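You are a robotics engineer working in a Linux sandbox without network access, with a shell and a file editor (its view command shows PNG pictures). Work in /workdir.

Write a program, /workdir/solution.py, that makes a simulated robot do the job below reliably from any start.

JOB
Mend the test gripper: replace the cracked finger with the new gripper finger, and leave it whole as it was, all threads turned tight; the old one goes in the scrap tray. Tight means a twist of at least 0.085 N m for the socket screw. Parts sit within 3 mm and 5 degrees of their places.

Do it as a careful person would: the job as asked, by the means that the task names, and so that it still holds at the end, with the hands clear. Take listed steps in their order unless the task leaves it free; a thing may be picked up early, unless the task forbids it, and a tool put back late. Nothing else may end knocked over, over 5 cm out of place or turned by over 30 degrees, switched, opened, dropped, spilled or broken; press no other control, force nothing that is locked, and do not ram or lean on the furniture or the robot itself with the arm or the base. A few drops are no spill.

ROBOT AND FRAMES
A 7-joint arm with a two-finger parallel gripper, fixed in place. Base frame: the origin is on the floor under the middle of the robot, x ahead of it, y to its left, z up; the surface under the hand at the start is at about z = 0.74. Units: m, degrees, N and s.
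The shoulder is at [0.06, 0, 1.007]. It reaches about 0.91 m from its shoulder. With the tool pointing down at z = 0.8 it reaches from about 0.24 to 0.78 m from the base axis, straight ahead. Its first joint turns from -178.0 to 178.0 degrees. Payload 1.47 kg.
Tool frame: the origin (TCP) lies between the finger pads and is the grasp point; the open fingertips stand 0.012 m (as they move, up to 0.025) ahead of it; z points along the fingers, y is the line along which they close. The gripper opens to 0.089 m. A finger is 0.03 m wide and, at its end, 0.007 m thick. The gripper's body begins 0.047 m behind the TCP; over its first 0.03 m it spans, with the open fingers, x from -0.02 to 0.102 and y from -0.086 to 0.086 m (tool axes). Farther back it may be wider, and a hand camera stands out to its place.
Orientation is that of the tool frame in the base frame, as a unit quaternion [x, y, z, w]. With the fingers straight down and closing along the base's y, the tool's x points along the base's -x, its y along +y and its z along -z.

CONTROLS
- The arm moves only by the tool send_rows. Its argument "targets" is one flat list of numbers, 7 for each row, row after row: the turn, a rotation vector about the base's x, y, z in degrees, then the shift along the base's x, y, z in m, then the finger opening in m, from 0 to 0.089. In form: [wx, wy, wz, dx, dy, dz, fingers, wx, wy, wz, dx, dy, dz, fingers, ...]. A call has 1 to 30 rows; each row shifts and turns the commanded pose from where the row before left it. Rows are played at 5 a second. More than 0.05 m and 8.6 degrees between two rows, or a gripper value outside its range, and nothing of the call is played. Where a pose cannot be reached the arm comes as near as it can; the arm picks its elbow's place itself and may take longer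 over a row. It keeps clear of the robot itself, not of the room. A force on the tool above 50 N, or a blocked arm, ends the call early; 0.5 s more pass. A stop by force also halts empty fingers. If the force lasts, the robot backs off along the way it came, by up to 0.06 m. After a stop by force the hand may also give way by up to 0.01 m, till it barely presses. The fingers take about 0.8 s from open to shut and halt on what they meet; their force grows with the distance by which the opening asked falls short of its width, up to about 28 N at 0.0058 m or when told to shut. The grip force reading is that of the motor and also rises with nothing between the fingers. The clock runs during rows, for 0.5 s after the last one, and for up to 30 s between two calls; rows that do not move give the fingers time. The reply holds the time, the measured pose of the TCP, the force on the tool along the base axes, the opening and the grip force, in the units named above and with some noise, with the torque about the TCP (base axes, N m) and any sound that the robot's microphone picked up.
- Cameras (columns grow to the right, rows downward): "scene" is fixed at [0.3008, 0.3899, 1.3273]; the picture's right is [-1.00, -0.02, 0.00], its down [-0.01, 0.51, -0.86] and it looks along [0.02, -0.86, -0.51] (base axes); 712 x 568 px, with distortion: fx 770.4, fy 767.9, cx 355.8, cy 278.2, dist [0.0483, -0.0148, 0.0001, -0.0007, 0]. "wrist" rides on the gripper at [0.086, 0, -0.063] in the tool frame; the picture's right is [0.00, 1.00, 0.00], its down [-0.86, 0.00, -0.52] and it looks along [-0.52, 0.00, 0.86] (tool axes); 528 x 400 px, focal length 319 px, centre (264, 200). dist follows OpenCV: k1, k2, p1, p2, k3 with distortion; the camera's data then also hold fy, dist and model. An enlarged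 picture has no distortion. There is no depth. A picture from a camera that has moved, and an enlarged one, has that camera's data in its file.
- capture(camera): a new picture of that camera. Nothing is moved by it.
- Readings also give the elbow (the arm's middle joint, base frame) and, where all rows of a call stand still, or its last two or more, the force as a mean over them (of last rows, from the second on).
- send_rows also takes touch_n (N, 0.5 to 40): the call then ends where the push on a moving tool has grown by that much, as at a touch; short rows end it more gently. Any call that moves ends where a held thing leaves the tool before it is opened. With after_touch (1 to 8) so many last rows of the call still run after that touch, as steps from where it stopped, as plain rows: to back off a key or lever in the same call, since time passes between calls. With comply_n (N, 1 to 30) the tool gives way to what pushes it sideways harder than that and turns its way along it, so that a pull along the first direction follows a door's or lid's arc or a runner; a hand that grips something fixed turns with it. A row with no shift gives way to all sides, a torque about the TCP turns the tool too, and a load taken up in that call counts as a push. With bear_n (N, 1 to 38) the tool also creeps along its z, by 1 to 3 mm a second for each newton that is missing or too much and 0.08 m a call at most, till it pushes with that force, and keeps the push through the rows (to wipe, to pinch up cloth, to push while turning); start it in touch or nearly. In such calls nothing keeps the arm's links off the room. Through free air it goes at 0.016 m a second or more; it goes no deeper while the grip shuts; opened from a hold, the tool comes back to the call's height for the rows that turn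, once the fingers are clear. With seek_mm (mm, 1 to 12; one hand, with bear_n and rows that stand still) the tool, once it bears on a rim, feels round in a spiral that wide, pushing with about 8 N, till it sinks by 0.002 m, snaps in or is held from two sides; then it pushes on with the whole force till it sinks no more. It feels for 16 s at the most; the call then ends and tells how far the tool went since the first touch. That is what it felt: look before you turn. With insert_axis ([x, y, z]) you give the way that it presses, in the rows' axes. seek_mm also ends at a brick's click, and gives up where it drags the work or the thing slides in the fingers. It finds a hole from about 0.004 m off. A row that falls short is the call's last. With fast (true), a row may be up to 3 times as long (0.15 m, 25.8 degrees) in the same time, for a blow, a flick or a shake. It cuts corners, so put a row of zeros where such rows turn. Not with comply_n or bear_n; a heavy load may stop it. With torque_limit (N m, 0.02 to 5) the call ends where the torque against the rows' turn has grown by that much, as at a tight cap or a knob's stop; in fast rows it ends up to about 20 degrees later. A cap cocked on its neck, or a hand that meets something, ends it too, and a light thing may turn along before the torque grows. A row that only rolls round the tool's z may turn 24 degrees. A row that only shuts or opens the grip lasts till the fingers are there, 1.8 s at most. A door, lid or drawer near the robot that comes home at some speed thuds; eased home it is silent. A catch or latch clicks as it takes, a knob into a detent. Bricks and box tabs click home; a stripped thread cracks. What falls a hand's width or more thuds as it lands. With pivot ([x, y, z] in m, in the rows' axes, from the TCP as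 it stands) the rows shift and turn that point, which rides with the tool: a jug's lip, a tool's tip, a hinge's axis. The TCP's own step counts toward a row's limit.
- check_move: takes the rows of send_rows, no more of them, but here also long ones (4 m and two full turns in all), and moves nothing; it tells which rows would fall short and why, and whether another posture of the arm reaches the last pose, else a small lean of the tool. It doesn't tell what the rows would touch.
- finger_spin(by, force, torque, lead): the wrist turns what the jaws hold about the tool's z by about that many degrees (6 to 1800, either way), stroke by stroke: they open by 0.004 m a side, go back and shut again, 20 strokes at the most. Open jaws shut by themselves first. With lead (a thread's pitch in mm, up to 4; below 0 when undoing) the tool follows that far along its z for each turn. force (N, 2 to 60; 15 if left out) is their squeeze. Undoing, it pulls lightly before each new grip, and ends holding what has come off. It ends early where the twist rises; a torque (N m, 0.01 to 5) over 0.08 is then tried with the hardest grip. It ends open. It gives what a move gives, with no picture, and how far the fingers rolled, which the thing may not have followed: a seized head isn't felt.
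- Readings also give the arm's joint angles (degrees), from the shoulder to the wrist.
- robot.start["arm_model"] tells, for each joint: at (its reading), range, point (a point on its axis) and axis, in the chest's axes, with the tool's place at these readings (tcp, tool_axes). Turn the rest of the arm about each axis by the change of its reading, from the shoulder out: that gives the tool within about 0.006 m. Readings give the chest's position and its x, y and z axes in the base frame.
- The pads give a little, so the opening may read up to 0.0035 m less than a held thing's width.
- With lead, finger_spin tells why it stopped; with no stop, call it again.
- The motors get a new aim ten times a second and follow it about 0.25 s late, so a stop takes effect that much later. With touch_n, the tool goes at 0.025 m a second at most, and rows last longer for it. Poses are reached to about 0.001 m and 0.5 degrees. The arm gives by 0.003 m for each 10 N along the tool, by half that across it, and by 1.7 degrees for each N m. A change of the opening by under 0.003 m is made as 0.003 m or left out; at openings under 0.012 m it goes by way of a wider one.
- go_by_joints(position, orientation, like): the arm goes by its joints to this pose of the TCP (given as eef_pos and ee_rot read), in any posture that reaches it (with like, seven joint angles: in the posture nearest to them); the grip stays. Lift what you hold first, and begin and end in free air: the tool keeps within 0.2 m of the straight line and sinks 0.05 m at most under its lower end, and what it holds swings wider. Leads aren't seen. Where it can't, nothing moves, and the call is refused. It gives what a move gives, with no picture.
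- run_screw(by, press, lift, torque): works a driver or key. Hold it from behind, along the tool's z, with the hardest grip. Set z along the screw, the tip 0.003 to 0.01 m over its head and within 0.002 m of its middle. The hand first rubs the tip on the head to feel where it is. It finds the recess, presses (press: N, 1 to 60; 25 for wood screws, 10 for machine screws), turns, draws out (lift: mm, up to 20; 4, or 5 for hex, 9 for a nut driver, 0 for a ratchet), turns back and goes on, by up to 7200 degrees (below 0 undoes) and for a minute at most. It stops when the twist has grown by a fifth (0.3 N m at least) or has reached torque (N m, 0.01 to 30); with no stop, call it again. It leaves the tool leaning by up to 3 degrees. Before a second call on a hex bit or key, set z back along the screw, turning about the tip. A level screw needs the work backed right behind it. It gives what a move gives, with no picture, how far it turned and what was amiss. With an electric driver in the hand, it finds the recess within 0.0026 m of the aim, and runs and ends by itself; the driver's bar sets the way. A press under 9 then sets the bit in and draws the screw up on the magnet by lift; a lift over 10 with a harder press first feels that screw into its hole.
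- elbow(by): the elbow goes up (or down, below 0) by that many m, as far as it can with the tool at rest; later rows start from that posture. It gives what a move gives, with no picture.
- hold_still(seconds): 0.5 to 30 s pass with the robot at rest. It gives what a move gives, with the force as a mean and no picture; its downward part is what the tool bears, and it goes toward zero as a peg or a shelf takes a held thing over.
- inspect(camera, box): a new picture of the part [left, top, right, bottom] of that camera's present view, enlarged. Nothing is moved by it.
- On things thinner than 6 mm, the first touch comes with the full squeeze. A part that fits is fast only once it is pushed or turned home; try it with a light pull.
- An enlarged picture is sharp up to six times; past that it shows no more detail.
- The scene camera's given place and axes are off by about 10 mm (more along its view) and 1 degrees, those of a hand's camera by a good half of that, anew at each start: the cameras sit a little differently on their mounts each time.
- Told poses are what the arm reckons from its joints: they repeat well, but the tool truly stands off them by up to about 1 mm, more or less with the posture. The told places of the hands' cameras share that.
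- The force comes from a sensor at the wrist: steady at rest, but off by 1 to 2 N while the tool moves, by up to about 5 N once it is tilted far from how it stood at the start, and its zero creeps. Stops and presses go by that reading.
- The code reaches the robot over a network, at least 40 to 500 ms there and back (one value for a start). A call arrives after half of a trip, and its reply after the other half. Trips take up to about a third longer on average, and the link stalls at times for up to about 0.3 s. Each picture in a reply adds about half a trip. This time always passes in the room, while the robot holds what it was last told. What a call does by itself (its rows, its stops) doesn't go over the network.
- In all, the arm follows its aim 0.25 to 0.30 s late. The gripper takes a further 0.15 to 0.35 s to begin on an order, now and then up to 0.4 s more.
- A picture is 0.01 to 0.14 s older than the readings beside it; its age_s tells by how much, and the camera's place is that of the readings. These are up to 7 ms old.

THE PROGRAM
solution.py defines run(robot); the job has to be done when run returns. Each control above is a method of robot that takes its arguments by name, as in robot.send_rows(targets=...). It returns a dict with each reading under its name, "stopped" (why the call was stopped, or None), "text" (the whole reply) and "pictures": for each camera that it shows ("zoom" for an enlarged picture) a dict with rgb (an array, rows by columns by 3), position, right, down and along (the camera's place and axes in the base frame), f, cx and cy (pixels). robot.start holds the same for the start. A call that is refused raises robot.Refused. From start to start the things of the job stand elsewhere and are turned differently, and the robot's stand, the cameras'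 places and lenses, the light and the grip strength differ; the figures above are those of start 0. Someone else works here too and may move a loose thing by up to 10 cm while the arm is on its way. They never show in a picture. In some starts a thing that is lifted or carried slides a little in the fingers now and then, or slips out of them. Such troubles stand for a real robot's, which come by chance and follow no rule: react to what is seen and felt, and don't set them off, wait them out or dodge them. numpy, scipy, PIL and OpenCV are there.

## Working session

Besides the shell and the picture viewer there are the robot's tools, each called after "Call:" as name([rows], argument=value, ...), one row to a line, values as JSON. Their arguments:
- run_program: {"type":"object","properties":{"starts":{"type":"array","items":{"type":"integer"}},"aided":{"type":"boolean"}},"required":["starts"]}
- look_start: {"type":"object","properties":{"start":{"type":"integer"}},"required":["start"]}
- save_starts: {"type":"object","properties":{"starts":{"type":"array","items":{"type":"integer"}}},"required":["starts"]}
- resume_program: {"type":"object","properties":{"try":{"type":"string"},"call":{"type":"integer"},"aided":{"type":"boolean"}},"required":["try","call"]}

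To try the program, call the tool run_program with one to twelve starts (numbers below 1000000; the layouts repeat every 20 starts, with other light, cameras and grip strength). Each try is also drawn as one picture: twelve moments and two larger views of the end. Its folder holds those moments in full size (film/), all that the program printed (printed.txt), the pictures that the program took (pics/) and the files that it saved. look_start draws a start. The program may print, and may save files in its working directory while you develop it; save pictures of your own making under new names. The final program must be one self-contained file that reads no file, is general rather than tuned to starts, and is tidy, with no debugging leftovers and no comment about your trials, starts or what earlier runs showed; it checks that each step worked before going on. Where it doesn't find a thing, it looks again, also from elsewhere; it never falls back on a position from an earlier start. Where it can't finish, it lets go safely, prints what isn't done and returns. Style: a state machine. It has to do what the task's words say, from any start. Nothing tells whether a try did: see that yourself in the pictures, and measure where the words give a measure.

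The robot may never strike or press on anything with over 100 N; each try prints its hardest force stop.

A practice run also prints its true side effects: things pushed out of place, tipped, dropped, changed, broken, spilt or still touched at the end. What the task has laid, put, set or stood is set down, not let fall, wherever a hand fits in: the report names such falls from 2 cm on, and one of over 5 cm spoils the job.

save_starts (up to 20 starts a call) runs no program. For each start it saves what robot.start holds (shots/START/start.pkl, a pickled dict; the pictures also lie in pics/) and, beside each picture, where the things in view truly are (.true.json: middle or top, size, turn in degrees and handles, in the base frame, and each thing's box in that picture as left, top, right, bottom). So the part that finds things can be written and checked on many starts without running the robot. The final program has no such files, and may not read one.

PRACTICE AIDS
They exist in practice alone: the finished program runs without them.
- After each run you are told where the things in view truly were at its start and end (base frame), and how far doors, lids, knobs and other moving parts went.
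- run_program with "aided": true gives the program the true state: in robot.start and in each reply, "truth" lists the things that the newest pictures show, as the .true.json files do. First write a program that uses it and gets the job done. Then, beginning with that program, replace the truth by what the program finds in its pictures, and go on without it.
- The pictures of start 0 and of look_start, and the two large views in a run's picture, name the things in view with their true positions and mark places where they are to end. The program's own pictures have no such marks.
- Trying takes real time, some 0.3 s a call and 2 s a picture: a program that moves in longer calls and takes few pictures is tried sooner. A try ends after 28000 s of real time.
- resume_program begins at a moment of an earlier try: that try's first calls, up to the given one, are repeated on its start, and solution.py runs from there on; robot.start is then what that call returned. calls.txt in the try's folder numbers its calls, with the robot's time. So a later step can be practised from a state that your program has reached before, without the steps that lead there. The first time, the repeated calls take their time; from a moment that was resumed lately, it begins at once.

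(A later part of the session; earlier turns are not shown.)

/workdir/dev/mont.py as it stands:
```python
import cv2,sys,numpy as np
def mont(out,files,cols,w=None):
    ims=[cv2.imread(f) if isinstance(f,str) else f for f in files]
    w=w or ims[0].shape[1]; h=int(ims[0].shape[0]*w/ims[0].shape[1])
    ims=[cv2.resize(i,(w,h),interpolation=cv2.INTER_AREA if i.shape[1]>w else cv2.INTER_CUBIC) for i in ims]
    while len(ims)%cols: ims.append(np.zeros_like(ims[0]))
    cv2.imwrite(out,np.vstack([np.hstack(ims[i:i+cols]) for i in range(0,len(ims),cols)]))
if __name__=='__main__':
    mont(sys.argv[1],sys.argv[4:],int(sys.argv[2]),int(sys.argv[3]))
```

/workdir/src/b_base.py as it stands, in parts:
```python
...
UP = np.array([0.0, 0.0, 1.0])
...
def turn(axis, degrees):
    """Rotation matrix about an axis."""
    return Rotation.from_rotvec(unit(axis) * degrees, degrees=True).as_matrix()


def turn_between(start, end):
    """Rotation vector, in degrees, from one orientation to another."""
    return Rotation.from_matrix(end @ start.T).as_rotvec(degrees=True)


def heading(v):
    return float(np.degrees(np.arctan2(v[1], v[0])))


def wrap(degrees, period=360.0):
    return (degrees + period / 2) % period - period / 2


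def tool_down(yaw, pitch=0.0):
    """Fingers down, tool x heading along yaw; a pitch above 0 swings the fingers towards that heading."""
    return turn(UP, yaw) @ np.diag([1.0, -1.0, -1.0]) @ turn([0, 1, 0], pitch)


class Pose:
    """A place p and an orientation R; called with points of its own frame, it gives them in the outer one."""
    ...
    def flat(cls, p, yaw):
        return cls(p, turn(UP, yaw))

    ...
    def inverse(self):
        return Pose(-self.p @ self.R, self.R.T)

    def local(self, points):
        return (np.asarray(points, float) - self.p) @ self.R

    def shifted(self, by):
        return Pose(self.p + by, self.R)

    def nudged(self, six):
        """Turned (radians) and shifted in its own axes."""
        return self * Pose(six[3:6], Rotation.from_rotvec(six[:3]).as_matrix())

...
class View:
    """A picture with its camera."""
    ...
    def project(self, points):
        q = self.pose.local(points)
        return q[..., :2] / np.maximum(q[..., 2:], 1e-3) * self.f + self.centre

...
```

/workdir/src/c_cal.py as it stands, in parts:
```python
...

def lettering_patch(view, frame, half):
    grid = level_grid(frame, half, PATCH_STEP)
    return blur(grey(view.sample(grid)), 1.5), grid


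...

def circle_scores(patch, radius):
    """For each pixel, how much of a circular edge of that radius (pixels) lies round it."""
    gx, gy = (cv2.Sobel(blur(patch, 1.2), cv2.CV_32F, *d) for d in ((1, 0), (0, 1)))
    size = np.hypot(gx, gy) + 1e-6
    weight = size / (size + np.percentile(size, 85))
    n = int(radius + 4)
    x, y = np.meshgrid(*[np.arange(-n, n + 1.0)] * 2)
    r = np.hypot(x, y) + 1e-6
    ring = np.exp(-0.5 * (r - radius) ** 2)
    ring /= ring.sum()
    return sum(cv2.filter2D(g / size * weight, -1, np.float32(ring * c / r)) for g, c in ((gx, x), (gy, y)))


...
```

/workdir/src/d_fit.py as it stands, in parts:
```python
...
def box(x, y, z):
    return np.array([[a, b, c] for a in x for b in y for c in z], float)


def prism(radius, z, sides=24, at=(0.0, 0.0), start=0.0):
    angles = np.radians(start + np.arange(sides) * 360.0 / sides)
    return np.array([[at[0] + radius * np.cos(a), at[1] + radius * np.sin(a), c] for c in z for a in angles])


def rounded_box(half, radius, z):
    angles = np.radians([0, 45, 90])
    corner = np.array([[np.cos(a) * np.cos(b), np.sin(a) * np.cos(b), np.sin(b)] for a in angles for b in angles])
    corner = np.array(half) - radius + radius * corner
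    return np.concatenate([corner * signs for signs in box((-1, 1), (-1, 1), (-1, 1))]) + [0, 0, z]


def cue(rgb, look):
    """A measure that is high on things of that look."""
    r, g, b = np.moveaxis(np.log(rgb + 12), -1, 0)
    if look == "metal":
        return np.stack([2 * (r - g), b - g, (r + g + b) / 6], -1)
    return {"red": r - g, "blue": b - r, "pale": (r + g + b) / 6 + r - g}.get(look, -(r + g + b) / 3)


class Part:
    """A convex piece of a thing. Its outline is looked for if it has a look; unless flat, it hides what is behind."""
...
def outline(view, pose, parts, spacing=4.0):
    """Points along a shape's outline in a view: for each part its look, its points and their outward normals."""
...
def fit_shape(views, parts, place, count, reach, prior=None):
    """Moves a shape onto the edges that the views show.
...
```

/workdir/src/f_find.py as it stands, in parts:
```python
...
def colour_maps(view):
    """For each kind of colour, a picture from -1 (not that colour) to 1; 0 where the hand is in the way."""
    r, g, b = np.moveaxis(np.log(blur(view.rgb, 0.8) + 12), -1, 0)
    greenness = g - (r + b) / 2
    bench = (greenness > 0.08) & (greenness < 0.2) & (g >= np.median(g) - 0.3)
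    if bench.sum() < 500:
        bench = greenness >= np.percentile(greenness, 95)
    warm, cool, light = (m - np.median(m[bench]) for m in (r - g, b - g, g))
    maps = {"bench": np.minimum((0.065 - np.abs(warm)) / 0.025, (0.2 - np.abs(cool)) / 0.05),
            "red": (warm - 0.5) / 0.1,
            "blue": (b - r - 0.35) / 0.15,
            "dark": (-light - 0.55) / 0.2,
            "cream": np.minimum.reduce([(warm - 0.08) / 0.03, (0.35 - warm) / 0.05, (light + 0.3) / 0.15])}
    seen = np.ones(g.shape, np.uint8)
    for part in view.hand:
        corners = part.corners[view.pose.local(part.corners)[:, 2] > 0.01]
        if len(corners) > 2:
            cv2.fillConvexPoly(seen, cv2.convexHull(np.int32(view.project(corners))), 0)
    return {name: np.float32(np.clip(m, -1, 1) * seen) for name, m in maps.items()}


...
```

View /workdir/dev/m.png

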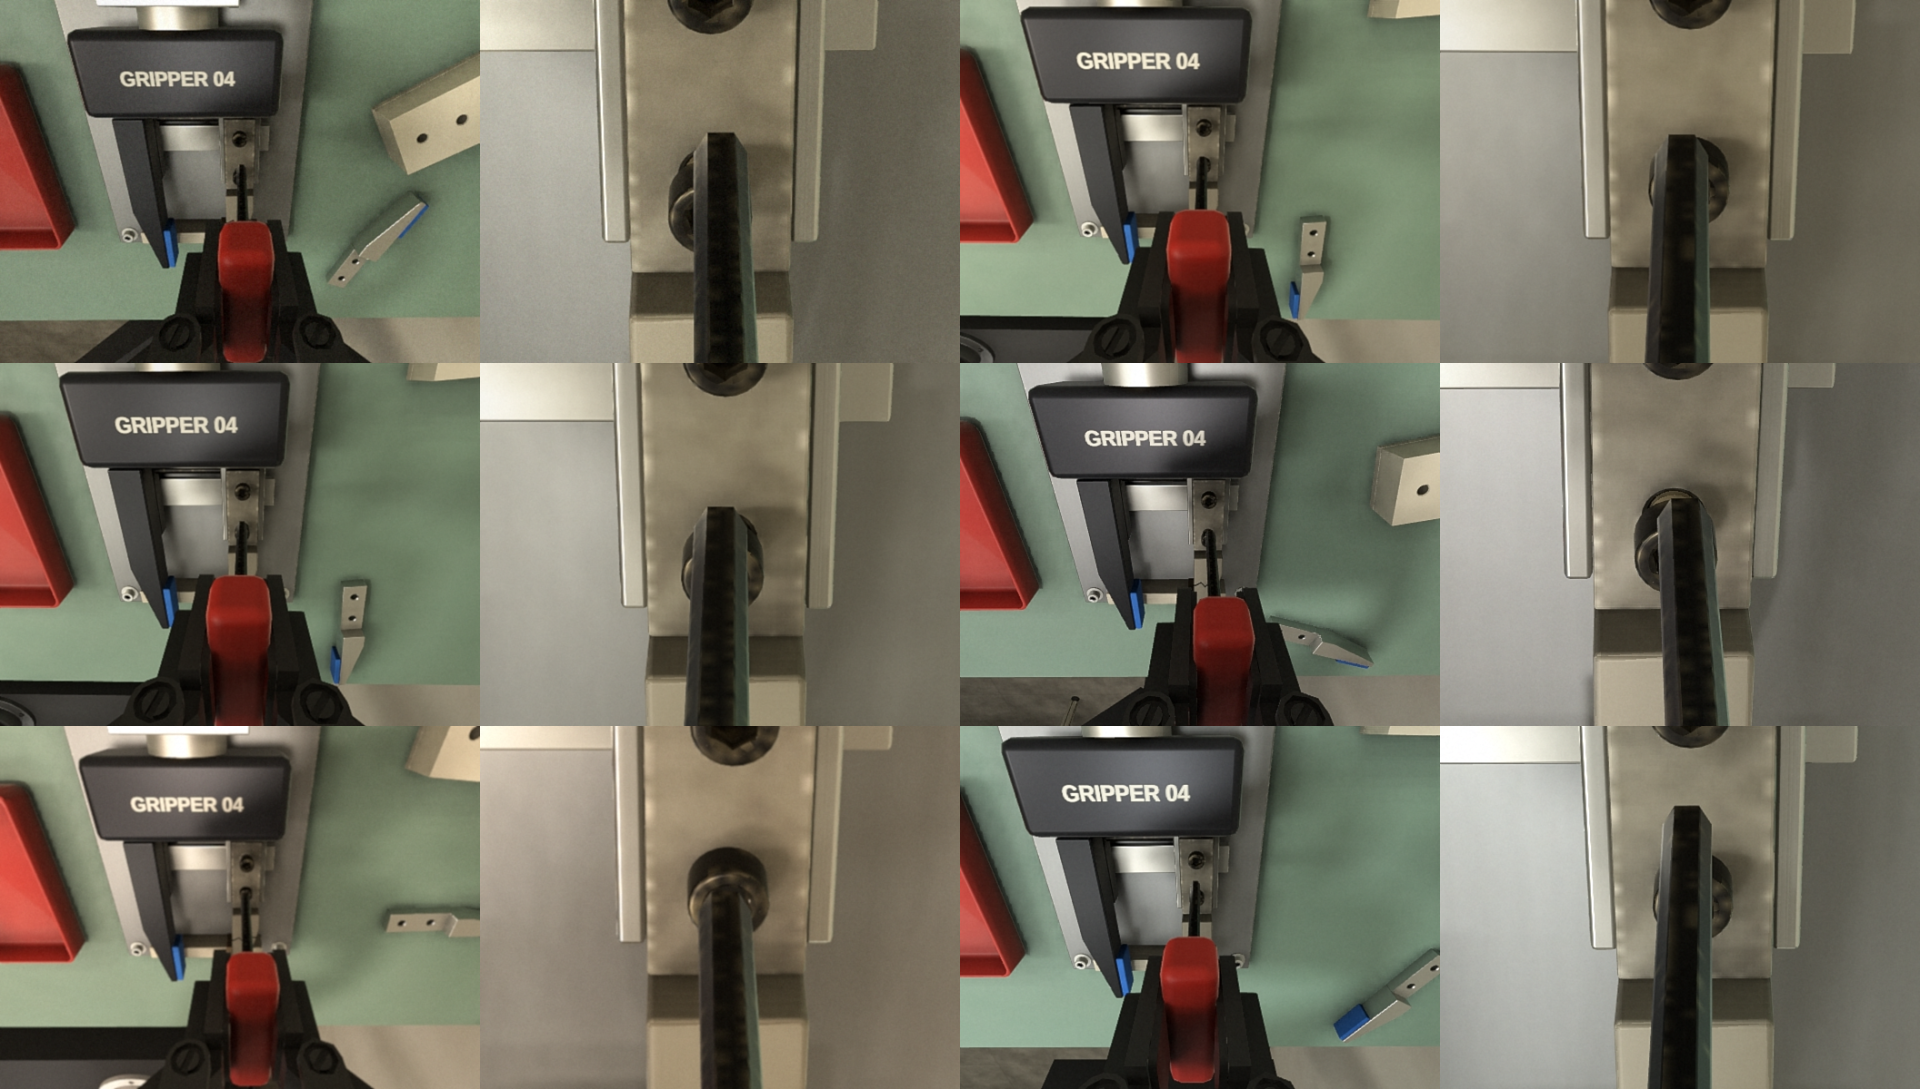

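```bash
cd /workdir; mkdir -p dev/old; cp src/*.py dev/old/; rm src/e2_marks.py
cat > src/a_head.py <<'E'
"""Mends the test gripper: its cracked finger is swapped for the new one.

Both screws are undone with the hex key and moved over into the new finger, the cracked finger goes into the scrap
tray, the new one is laid in its channel, and the screws are turned tight. Lengths are in m, angles in degrees.
"""
from collections import Counter

import cv2
import numpy as np
from scipy.optimize import least_squares
from scipy.spatial import ConvexHull
from scipy.spatial.transform import Rotation

BENCH = 0.74            # height of the bench top
CHANNEL = 0.028         # floor of the finger's channel, over the bench
TANG = 0.010            # thickness of a finger where the screws go through it
HOLES = (-0.013, 0.013)  # where they do, along the finger
FINGER_WIDTH = 0.020
SCREW_LENGTH, HEAD, HEAD_WIDTH = 0.021, 0.006, 0.010
SOCKET = 0.0037         # how deep the key goes into a screw
PITCH = 0.001
THREAD = 1800           # a screw's turn from seated to free
KEY_LENGTH = 0.093      # from the tip to the middle of the handle
HANDLE_LENGTH, HANDLE_WIDTH = 0.056, 0.016
KEY_REST = 0.006        # the tip's height when the key stands in its block
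BLOCK_TOP, KEY_HOLE = 0.032, 0.026
TIGHT = 0.2             # N m, well above the twist that is asked for
OPEN, SHUT = 0.089, 0.0
FINGERTIP = 0.025       # ahead of the TCP, with the hand nearly shut
WRIST_LIMIT = 172


class Trouble(Exception):
    """A step did not go as planned."""


class Dropped(Trouble):
    """The thing in the hand is gone."""

E
cat > src/e_shapes.py <<'E'

# ---------------------------------------------------------------- the things' shapes

def key_shape():
    """The T-handled key: origin at its tip, z up the shaft, x along the handle."""
    shaft = np.r_[prism(0.00289, (0.0006, KEY_LENGTH), 6, start=30), prism(0.0023, [0], 6, start=30)]
    neck = np.r_[prism(0.007, [KEY_LENGTH - 0.008], 12), prism(0.0045, [KEY_LENGTH - 0.021], 12)]
    handle = rounded_box((HANDLE_LENGTH / 2, HANDLE_WIDTH / 2, 0.009), 0.004, KEY_LENGTH)
    return [Part("red", handle), Part("dark", shaft), Part(None, neck)]


def screw_shape(x=0.0, z=0.0):
    """A screw, head and shank: its tip stands at (x, 0, z)."""
    top = z + SCREW_LENGTH
    shank = np.r_[prism(0.003, (z + 0.0006, top - HEAD), at=(x, 0)), prism(0.0024, [z], at=(x, 0))]
    return [Part("dark", prism(HEAD_WIDTH / 2, (top - HEAD, top), at=(x, 0))), Part("steel", shank)]


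def finger_shape(pad_look, screws=()):
    """A gripper finger: origin on its foot between the holes, x towards the tang's end, the pad on the +y side."""
    plan = [(-0.027, -0.0098), (-0.040, -0.0098), (-0.0993, 0.0045), (-0.0993, 0.0098), (-0.027, 0.0098)]
    parts = [Part(None, box((-0.027, 0.025), (-0.01, 0.01), (0, TANG))),
             Part(None, [(x, y, z) for x, y in plan for z in (0, 0.02)]),
             Part("steel", box((-0.027, 0.0248), (-0.0098, 0.0098), [TANG])),
             Part("steel", [(x, y, 0.02) for x, y in plan]),
             Part(pad_look, box((-0.098, -0.060), (0.0098, 0.0148), (0.001, 0.019)))]
    for x in HOLES:
        parts += screw_shape(x) if x in screws else [Part("dark", prism(0.0034, [TANG], at=(x, 0)))]
    return parts


def block_shape():
    """The key's block: origin on the bench under its middle, x towards the key's hole."""
    holes = [Part("dark", prism(0.0035, [BLOCK_TOP], at=(x, 0))) for x in (KEY_HOLE, -0.010, -0.036)]
    return [Part("steel", box((-0.052, 0.052), (-0.024, 0.024), [BLOCK_TOP]))] + holes


def hand_shape(gap):
    """The robot's hand in the tool frame, as boxes: three for each finger, then the body and the camera."""
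    tip, boxes = np.interp(gap, [0.035, 0.05, 0.07, OPEN], [FINGERTIP, 0.0235, 0.019, 0.012]), []
    for side in (-1, 1):
        boxes += [box((-0.0155, 0.0155), side * (gap / 2 + np.array([0, 0.007])), (tip - 0.045, tip)),
                  box((-0.013, 0.013), side * (gap / 2 + np.array([0.005, 0.016])), (tip - 0.06, tip - 0.012)),
                  box((-0.016, 0.016), side * np.array([gap / 2, max(0.06, gap / 2 + 0.042)]), (-0.07, tip - 0.05))]
    return boxes + [box((-0.026, 0.026), (-0.052, 0.052), (-0.14, -0.047)),
                    box((0.03, 0.104), (-0.02, 0.02), (-0.1, -0.047)),
                    box((-0.06, 0.04), (-0.045, 0.045), (-0.14, -0.085))]


def ringed(colour, half, gap, z):
    """Marks for a rectangle of one colour with none of it round about."""
    (x, y), near, far = half, gap, gap + 0.01
    sides = [((-x - far, -x - near), (-y, y)), ((x + near, x + far), (-y, y)),
             ((-x, x), (-y - far, -y - near)), ((-x, x), (y + near, y + far))]
    return [(colour, 3, (-x, x), (-y, y), z)] + [(colour, -0.5, xs, ys, z) for xs, ys in sides]


# The test gripper's frame: origin on the bench between the screws, x towards its black body.
FIXTURE_MARKS = [("bench", -2, (-0.104, 0.132), (-0.044, 0.112), 0.006),
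                 ("bench", 0.7, (-0.135, -0.112), (-0.044, 0.112), 0.0),
                 ("bench", 0.7, (-0.104, 0.132), (0.120, 0.145), 0.0),
                 ("bench", 0.7, (-0.104, 0.132), (-0.075, -0.052), 0.0),
                 ("dark", 1.5, (0.032, 0.073), (-0.019, 0.087), 0.052),
                 ("dark", 1, (-0.060, 0.030), (0.061, 0.077), 0.048),
                 ("dark", -0.5, (0.089, 0.103), (0.0, 0.068), 0.066),
                 ("blue", 0.5, (-0.097, -0.062), (0.054, 0.060), 0.048),
                 ("red", 1, (-0.090, 0.048), (0.160, 0.248), 0.015)]
FINGER_MARKS = [("blue", 2, (-0.097, -0.061), (0.010, 0.015), 0.018),
                ("bench", -1, (-0.026, 0.024), (-0.008, 0.008), 0.010),
                ("bench", -1, (-0.065, -0.028), (-0.004, 0.008), 0.020),
                ("bench", 0.5, (-0.100, 0.025), (-0.026, -0.014), 0.010),
                ("bench", 0.5, (-0.055, 0.025), (0.014, 0.026), 0.010),
                ("bench", 0.3, (0.029, 0.040), (-0.010, 0.010), 0.010)]

# The room that things take, as (x range, y range, height over the bench).
FIXTURE_ROOM = [((-0.106, 0.134), (-0.046, 0.114), 0.010), ((0.030, 0.075), (-0.021, 0.089), 0.052),
                ((0.075, 0.125), (-0.002, 0.070), 0.067), ((-0.100, 0.030), (-0.020, 0.082), 0.049)]
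LEAFLET_ROOM = [((0.16 + 0.03 * i, 0.4), (-0.3, 0.3), 0.06 + 0.065 * i) for i in range(4)]
FINGER_ROOM = [((-0.1, 0.025), (-0.010, 0.015), 0.021)]
E
python3 - <<'E'
import re
p='/workdir/src/d_fit.py'; s=open(p).read()
s=s.replace('''    if look == "metal":
        return np.stack([2 * (r - g), b - g, (r + g + b) / 6], -1)
    return {"red": r - g, "blue": b - r, "pale": (r + g + b) / 6 + r - g}.get(look, -(r + g + b) / 3)''','''    if look == "steel":
        return np.stack([2 * (r - g), b - g, (r + g + b) / 6], -1)
    return {"red": r - g, "blue": b - r, "dark": -(r + g + b) / 3}[look]''')
s=s.replace('"""A measure that is high on things of that look."""','"""A measure that is high on things of that look; steel mirrors what is near, so any change counts for it."""')
open(p,'w').write(s)
p='/workdir/src/c_cal.py'; s=open(p).read()
s=s[:s.index('def circle_scores')].rstrip()+'\n'
s=s.replace('''def lettering_patch''','''PATCH_STEP = 0.0003


def lettering_patch''',1)
open(p,'w').write(s)
p='/workdir/src/f_find.py'; s=open(p).read()
s=s.replace('"dark": (-light - 0.55) / 0.2','"dark": (-light - 0.3) / 0.15')
s=s.replace('''    return {name: np.float32''','''    seen = cv2.erode(seen, np.ones((9, 9), np.uint8))
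    return {name: np.float32''')
open(p,'w').write(s)
E
cat > src/g_arm.py <<'E'

# ---------------------------------------------------------------- the arm and its camera

class Arm:
    """Moves the tool. Raises when a move ends in a way that was not asked for."""

    def __init__(self, robot):
        self.robot, start, model = robot, robot.start, robot.start["arm_model"]
        chest = Pose(start["chest position"], np.transpose(start["chest axes"]))
        self.joints = list(zip(chest(np.array(model["point"])), np.array(model["axis"]) @ chest.R.T, model["at"]))
        self.limits = np.transpose(model["range"])
        self.home = chest * Pose(model["tcp"], Rotation.from_matrix(np.transpose(model["tool_axes"])).as_matrix())
        self.opening = min(OPEN, start["finger_gap"])
        self.held_width = None
        self.note(start)

    def note(self, reply, aim=None):
        """Takes in a reply. Rows start from the commanded pose, so that is kept track of beside the measured one."""
        self.pose = Pose(reply["eef_pos"], Rotation.from_quat(reply["ee_rot"]).as_matrix())
        self.force, self.torque = np.array(reply["ft_force"]), np.array(reply["wrist_torque"])
        self.gap, self.wrist = reply["finger_gap"], reply["joint angles"][6]
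        if aim is None or np.linalg.norm(aim.p - self.pose.p) > 0.0015:
            self.aim = self.pose
        else:
            halfway = Rotation.from_rotvec(turn_between(aim.R, self.pose.R) / 2, degrees=True).as_matrix()
            self.aim = Pose((aim.p + self.pose.p) / 2, halfway @ aim.R)

    def play(self, steps, **options):
        """Plays steps of (turn, shift); tells whether a stop that was asked for ended them."""
        targets = [float(value) for spin, shift in steps for value in (*spin, *shift, self.opening)]
        reply, aim = self.robot.send_rows(targets=targets, **options), self.aim
        for spin, shift in steps:
            aim = Pose(aim.p + shift, Rotation.from_rotvec(spin, degrees=True).as_matrix() @ aim.R)
        stop = reply["stopped"] or ""
        self.note(reply, None if stop or "bear_n" in options else aim)
        if self.held_width and ("left the tool" in stop or self.gap < self.held_width - 0.0035):
            raise Dropped("it slipped out of the fingers")
        if "out of reach" in reply["text"]:
            raise Trouble("a pose was out of reach")
        if stop and "asked" not in stop:
            raise Trouble(stop)
        return bool(stop)

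    def bearing(self, point):
        return heading(np.asarray(point) - self.joints[0][0])

    def path(self, start, goal, step):
        """Poses along a straight line, one for each row; the wrist turns the way that keeps it in its range."""
        before, after = self.bearing(start.p), self.bearing(goal.p)
        swing = wrap(after - before) - wrap(after - goal.yaw) + wrap(before - start.yaw)
        lean = turn(UP, -start.yaw) @ start.R
        tilt = turn_between(lean, turn(UP, -goal.yaw) @ goal.R)
        rows = max(np.linalg.norm(goal.p - start.p) / step, np.hypot(swing, np.linalg.norm(tilt)) / 7.5, 1)
        return [Pose(start.p + share * (goal.p - start.p), turn(UP, start.yaw + share * swing)
                     @ Rotation.from_rotvec(share * tilt, degrees=True).as_matrix() @ lean)
                for share in np.linspace(0, 1, int(np.ceil(rows)) + 1)]

    def move(self, goal, step=0.04, touch=None):
        """Goes straight to a pose; with touch (N), tells whether it met something on the way."""
        poses = self.path(self.aim, goal, step)
        steps = [(turn_between(a.R, b.R), b.p - a.p) for a, b in zip(poses, poses[1:])]
        options = {"touch_n": touch} if touch else {}
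        return any(self.play(steps[i:i + 30], **options) for i in range(0, len(steps), 30))

    def shift(self, by, step=0.02, touch=None):
        return self.move(self.aim.shifted(by), step, touch)

    def settle(self, goal):
        """Goes to a pose nearby as exactly as the joints' steps allow."""
        self.move(goal, 0.02)
        for _ in range(3):
            miss = (goal.p - self.pose.p) * [1, 1, 0]
            if np.linalg.norm(miss) < 0.0005:
                break
            self.shift(0.8 * miss)

    def twist(self, degrees, per_row, **options):
        """Turns about the vertical, anticlockwise from above; rows over 8 degrees need an upright tool."""
        rows = int(np.ceil(abs(degrees) / per_row)) or 1
        axis = UP if per_row <= 8 else -self.aim.R[:, 2]
        return self.play([(axis * degrees / rows, np.zeros(3))] * rows, **options)

    def wrist_room(self, sense):
        """How far the wrist can still turn, anticlockwise (+1) or clockwise (-1)."""
        return WRIST_LIMIT + sense * self.wrist

    def grip(self, width):
        """Shuts the hand; tells whether it then holds something of that width."""
        self.opening = SHUT
        self.play([(np.zeros(3), np.zeros(3))])
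        self.held_width = width if -0.003 < self.gap - width < 0.002 else None
        return self.held_width is not None

    def open(self, opening):
        self.opening, self.held_width = opening, None
        if abs(self.gap - opening) > 0.003:
            self.play([(np.zeros(3), np.zeros(3))])

    def unwind(self, goal):
        """Goes to a pose by the joints, ending with the elbow up and the forearm untwisted."""
        bearing = self.bearing(goal.p)
        like = [bearing, 0.0, 0.0, 105.0, 0.0, 75.0, wrap(bearing - goal.yaw)]
        self.note(self.robot.go_by_joints(position=goal.p.tolist(), like=like,
                                          orientation=Rotation.from_matrix(goal.R).as_quat().tolist()))

    def posture(self, goal):
        """Joint angles that reach a pose with the elbow up, or None."""
        bearing = self.bearing(goal.p)
        angles = np.array([bearing, 10, 0, 115, 0, 55, wrap(bearing - goal.yaw)])
        ease = np.array([1, 1, 0.1, 1, 1, 1, 1])
        for _ in range(25):
            link, axes = Pose(np.zeros(3), np.eye(3)), []
            for (point, axis, zero), angle in zip(self.joints, angles):
                axes.append((link(point), link.R @ axis))
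                swing = turn(axis, angle - zero)
                link = link * Pose(point - swing @ point, swing)
            tool = link * self.home
            miss = np.r_[goal.p - tool.p, 0.3 * np.radians(turn_between(tool.R, goal.R))]
            if np.linalg.norm(miss) < 0.0005:
                return angles
            slopes = np.column_stack([np.r_[np.cross(axis, tool.p - point), 0.3 * axis] for point, axis in axes]) * ease
            change = np.degrees(slopes.T @ np.linalg.solve(slopes @ slopes.T + 1e-4 * np.eye(6), miss)) * ease
            angles = np.clip(angles + change * min(1, 25 / np.abs(change).max()), *self.limits)
        return None

    def reaches(self, *goals):
        """Whether the poses can be taken with some reach to spare and the wrist well away from lying straight."""
        for goal in goals:
            angles = self.posture(goal.shifted(turn(UP, self.bearing(goal.p)) @ [0.006, 0, 0]))
            if angles is None or angles[5] < 10 or abs(angles[4]) > 75 or abs(angles[6]) > WRIST_LIMIT - 3:
                return False
        return True


class Eye:
    """The hand's camera."""

    def __init__(self, robot, arm):
        self.robot, self.arm = robot, arm
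        self.whole = View(robot.start["pictures"]["wrist"])
        self.mount = arm.pose.inverse() * self.whole.told
        self.error = np.zeros(6)

    def look(self, at=None, width=None):
        """A new view: the whole picture, or an enlarged one that spans `width` at a point."""
        if at is None:
            picture = self.robot.capture(camera="wrist")["pictures"]["wrist"]
        else:
            self.whole.pose = (self.arm.pose * self.mount).nudged(self.error)
            full = np.array(self.whole.rgb.shape[1::-1])
            size = full * np.clip(width / self.whole.pose.local(at)[2] * self.whole.f / full[0], 1 / 6, 0.95)
            corner = np.clip(self.whole.project(at) - size / 2, 0, full - size)
            frame = [int(value) for value in (*corner, *(corner + size))]
            picture = self.robot.inspect(camera="wrist", box=frame)["pictures"]["zoom"]
        view = View(picture, self.error)
        view.tool = self.arm.pose
        view.hand = [Part(None, view.tool(corners)) for corners in hand_shape(self.arm.gap)[:6]]
        return view
E
cat > dev/off.py <<'E'
# offline helpers
import glob,sys,pickle,json,time
for f in sorted(glob.glob('/workdir/src/*.py')): exec(open(f).read())
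sys.path.insert(0,'/workdir/dev')
from mont import mont
def true_fixture(T):
    cf=T['cracked finger'][0]; yaw=cf['yaw']+90; f=Pose.flat([*cf['centre'][:2],BENCH],yaw)
    return Pose.flat(f(0.037,-0.003,0),yaw)
def load(run,n,cal=None):
    r=pickle.load(open(f'{run}/{n}.pkl','rb')); cam,p=list(r['pictures'].items())[0]
    v=View(p,(r.get('cal',np.zeros(6)) if cal is None else cal) if p['position'][2]<1.25 else np.zeros(6))
    v.tool=Pose(*r['tool']) if 'tool' in r else None; v.gap=r.get('gap'); v.T={}
    if v.tool is not None and v.gap is not None: v.hand=[Part(None,v.tool(b)) for b in hand_shape(v.gap)[:6]]
    for t in r.get('truth') or []: v.T.setdefault(t['name'],[]).append(t)
    return v
def draw(v,pose=None,parts=(),k=2,hand=False):
    im=cv2.resize(np.clip(v.rgb[:,:,::-1],0,255).astype(np.uint8),None,fx=k,fy=k,interpolation=cv2.INTER_CUBIC)
    if pose is not None:
        for look,pts,n in outline(v,pose,parts):
            for q in v.project(pose(pts)) if len(pts) else []: cv2.circle(im,tuple(int(round((c+0.5)*k-0.5)) for c in q),1,(0,255,255),-1)
    for h in v.hand if hand else []: cv2.polylines(im,[np.int32((cv2.convexHull(np.float32(v.project(h.corners)))+0.5)*k)],True,(255,0,255),1)
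    return im
E
cat > dev/t11.py <<'E'
exec(open('/workdir/dev/off.py').read())
class R: start=pickle.load(open('/workdir/shots/0/start.pkl','rb'))
a=Arm(R); t=time.time()
for z in (0.837,0.9):
  for pit in(-20,0,10,15,20,30):
    print(z,pit,' '.join((lambda q:'  -    ' if q is None else f'{q[4]:3.0f}/{q[5]:3.0f}')(a.posture(Pose([0.06+r,0,z],tool_down(yaw,pit)))) for yaw in(0,45,90) for r in(0.45,0.56,0.64,0.72,0.755)))
print(time.time()-t)
# block holes
ims=[]
for r in('010_start16','010_start8','010_start3'):
    v=load('/workdir/runs/'+r,'kz1'); b=v.T['tool block'][0]; k=v.T['hex key'][0]; B=Pose.flat([*b['centre'][:2],BENCH],b['yaw'])
    if B.local(k['centre'])[0]<0: B=Pose.flat(B.p,B.yaw+180)
    P,q=fit_shape([v],block_shape(),lambda x:B.nudged([0,0,x[0],x[1],x[2],0]),3,0.003); ims.append(draw(v,P,block_shape())); print(q,B.local(P.p))
    for h in block_shape()[1:]:
        Q,q=fit_shape([v],[h],lambda x:P.nudged([0,0,0,x[0],x[1],0]),2,0.003); print('  ',np.round(P.local(Q.p)*1000,1),round(q,2))
mont('/workdir/dev/m.png',ims,3,640)
E
python3 dev/t11.py; python3 dev/t10.py 2>&1 | head -20 | cut -c1-30
```

```text
0.837 -20   0/ 69   0/ 82   -       -       -     -14/ 63 -13/ 74 -13/ 89   -       -     -27/ 48 -25/ 55 -22/ 63   -       -    
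0.837 0   0/ 41   0/ 49   0/ 59   0/ 82   -       0/ 41   0/ 49   0/ 59   0/ 82   -       0/ 41   0/ 49   0/ 59   0/ 82   -    
0.837 10  -0/ 26   0/ 33   0/ 41   0/ 54   0/ 64  14/ 32  12/ 39  10/ 47   8/ 61   -      15/ 43  13/ 51  12/ 60   -       -    
0.837 15  -0/ 18  -0/ 25  -0/ 33  -0/ 44  -0/ 51  24/ 28  20/ 35  17/ 42  14/ 54  12/ 64  21/ 45  19/ 52  17/ 61   -       -    
0.837 20  -0/ 10  -0/ 17  -0/ 24  -0/ 34  -0/ 40  35/ 26  29/ 31  24/ 38  20/ 48  18/ 56  27/ 48  25/ 55  22/ 63   -       -    
0.837 30  -0/ -7  -0/ -0  -0/  7  -0/ 16  -0/ 21  60/ 26  51/ 29  44/ 33  36/ 40  32/ 45  37/ 54  34/ 60  32/ 68   -       -    
0.9 -20   0/ 78   0/ 90   -       -       -     -13/ 72 -13/ 82 -13/100   -       -     -24/ 57 -23/ 62 -21/ 71   -       -    
0.9 0   0/ 52   0/ 58   0/ 67   -       -       0/ 52   0/ 58   0/ 67   -       -       0/ 52   0/ 58   0/ 67   -       -    
0.9 10  -0/ 38  -0/ 42   0/ 49   0/ 62   0/ 77  11/ 43  10/ 48   9/ 55   8/ 69   -      13/ 53  12/ 59  11/ 68   -       -    
0.9 15  -0/ 30  -0/ 34  -0/ 41  -0/ 51  -0/ 59  18/ 39  16/ 43  15/ 50  13/ 62  12/ 74  18/ 54  17/ 60  16/ 69   -       -    
0.9 20  -0/ 23  -0/ 26  -0/ 32  -0/ 42  -0/ 48  26/ 36  24/ 40  21/ 45  18/ 55  17/ 63  24/ 57  23/ 62  21/ 71   -       -    
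0.9 30  -0/  7  -0/ 10  -0/ 15  -0/ 23  -0/ 28  46/ 33  42/ 35  38/ 39  32/ 46  30/ 51  33/ 62  32/ 67  31/ 75   -       -    
0.45943522453308105
0.8731343283582089 [-0.00023142 -0.00071081  0.        ]
   [-0.3  0.2  0. ] 0.5
   [0.3 0.2 0. ] 1.0
   [0.5 0.2 0. ] 1.0
0.8279569892473119 [0.00070875 0.0004128  0.        ]
   [0.  0.4 0. ] 0.61
   [-0.3  0.2  0. ] 1.0
   [-0.4  0.2  0. ] 1.0
0.9018867924528302 [ 0.00019374 -0.00095152  0.        ]
   [-0.   0.6  0. ] 0.67
   [0.2 0.2 0. ] 1.0
   [0.3 0.1 0. ] 1.0
 0  [ 3. -7.] -1 q0.78 0.2s  [
 1  [18. -5.] 0 q0.70 0.2s  [1
 2  [ -2. -46.] -1 q0.84 0.2s 
 3  [10. -1.] -1 q0.80 0.2s  [
 4  [-19.  10.] -1 q0.81 0.2s 
 5  [10.  0.] 1 q0.85 0.2s  [4
 6  [ 2. -8.] -3 q0.53 0.2s  [
 7  [-6. -4.] -1 q0.80 0.2s  [
 8  [-12.  16.] 0 q0.77 0.2s  
 9  [23. 39.] 1 q0.76 0.2s  [ 
10  [ 2. -2.] -1 q0.81 0.2s  [
11  [-9. 19.] -1 q0.81 0.2s  [
12  [ 57. -43.] -1 q0.73 0.2s 
13  [-20.  19.] 0 q0.79 0.2s  
14  [ 10. -32.] -4 q0.81 0.2s 
15  [-4. 18.] 1 q0.71 0.2s  [-
16  [-4.  0.] 0 q0.80 0.2s  [-
17  [  2. -18.] -2 q0.81 0.2s 
18  [ 24. -12.] 0 q0.70 0.2s  
19  [ 14. -21.] -1 q0.63 0.2s 
```

View /workdir/dev/m.png

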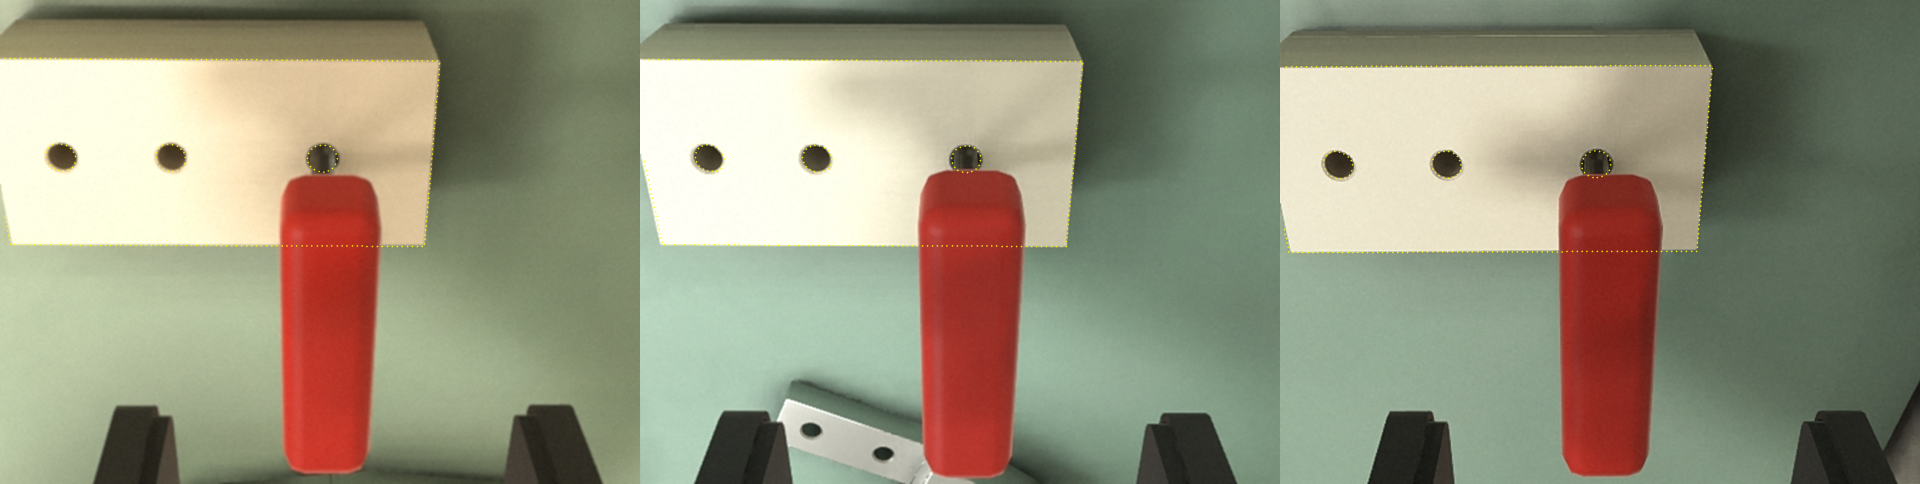

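```bash
cd /workdir; ls; ls src dev runs; wc -l src/*.py
```

```text
__pycache__
dev
pics
runs
shots
solution.py
src
start0
dev:
base.py
bx.sh
cals.pkl
ex1.py
ex10.py
ex2.py
ex3.py
ex4.py
ex5.py
ex6.py
ex7.py
ex8.py
ex9.py
exlib.py
exs.py
head.py
lay.py
lg.py
m.png
m1.png
mont.py
off.py
old
pk.py
sc0.png
sc1.png
sc2.png
sc3.png
t1.py
t10.py
t11.py
t2.py
t3.py
t4.py
t5.py
t6.py
t7.py
t8.py
t9.py
tr.py
vis.py
wr.png

runs:
002_start17
003_start17
004_start17
005_start17
006_start1
006_start12
006_start4
006_start8
007_start17
007_start23
007_start26
007_start29
007_start30
007_start33
007_start35
007_start36
007_start39
007_start4
008_start0
008_start13
008_start16
008_start18
008_start2
008_start8
009_start0
009_start13
009_start16
009_start18
009_start2
009_start8
010_start0
010_start13
010_start16
010_start17
010_start3
010_start8
011_start13
011_start16
011_start17
011_start2
011_start3
011_start8

src:
a_head.py
b_base.py
c_cal.py
d_fit.py
e_shapes.py
f_find.py
g_arm.py
   39 src/a_head.py
  121 src/b_base.py
   52 src/c_cal.py
  127 src/d_fit.py
   79 src/e_shapes.py
   57 src/f_find.py
  158 src/g_arm.py
  633 total
```

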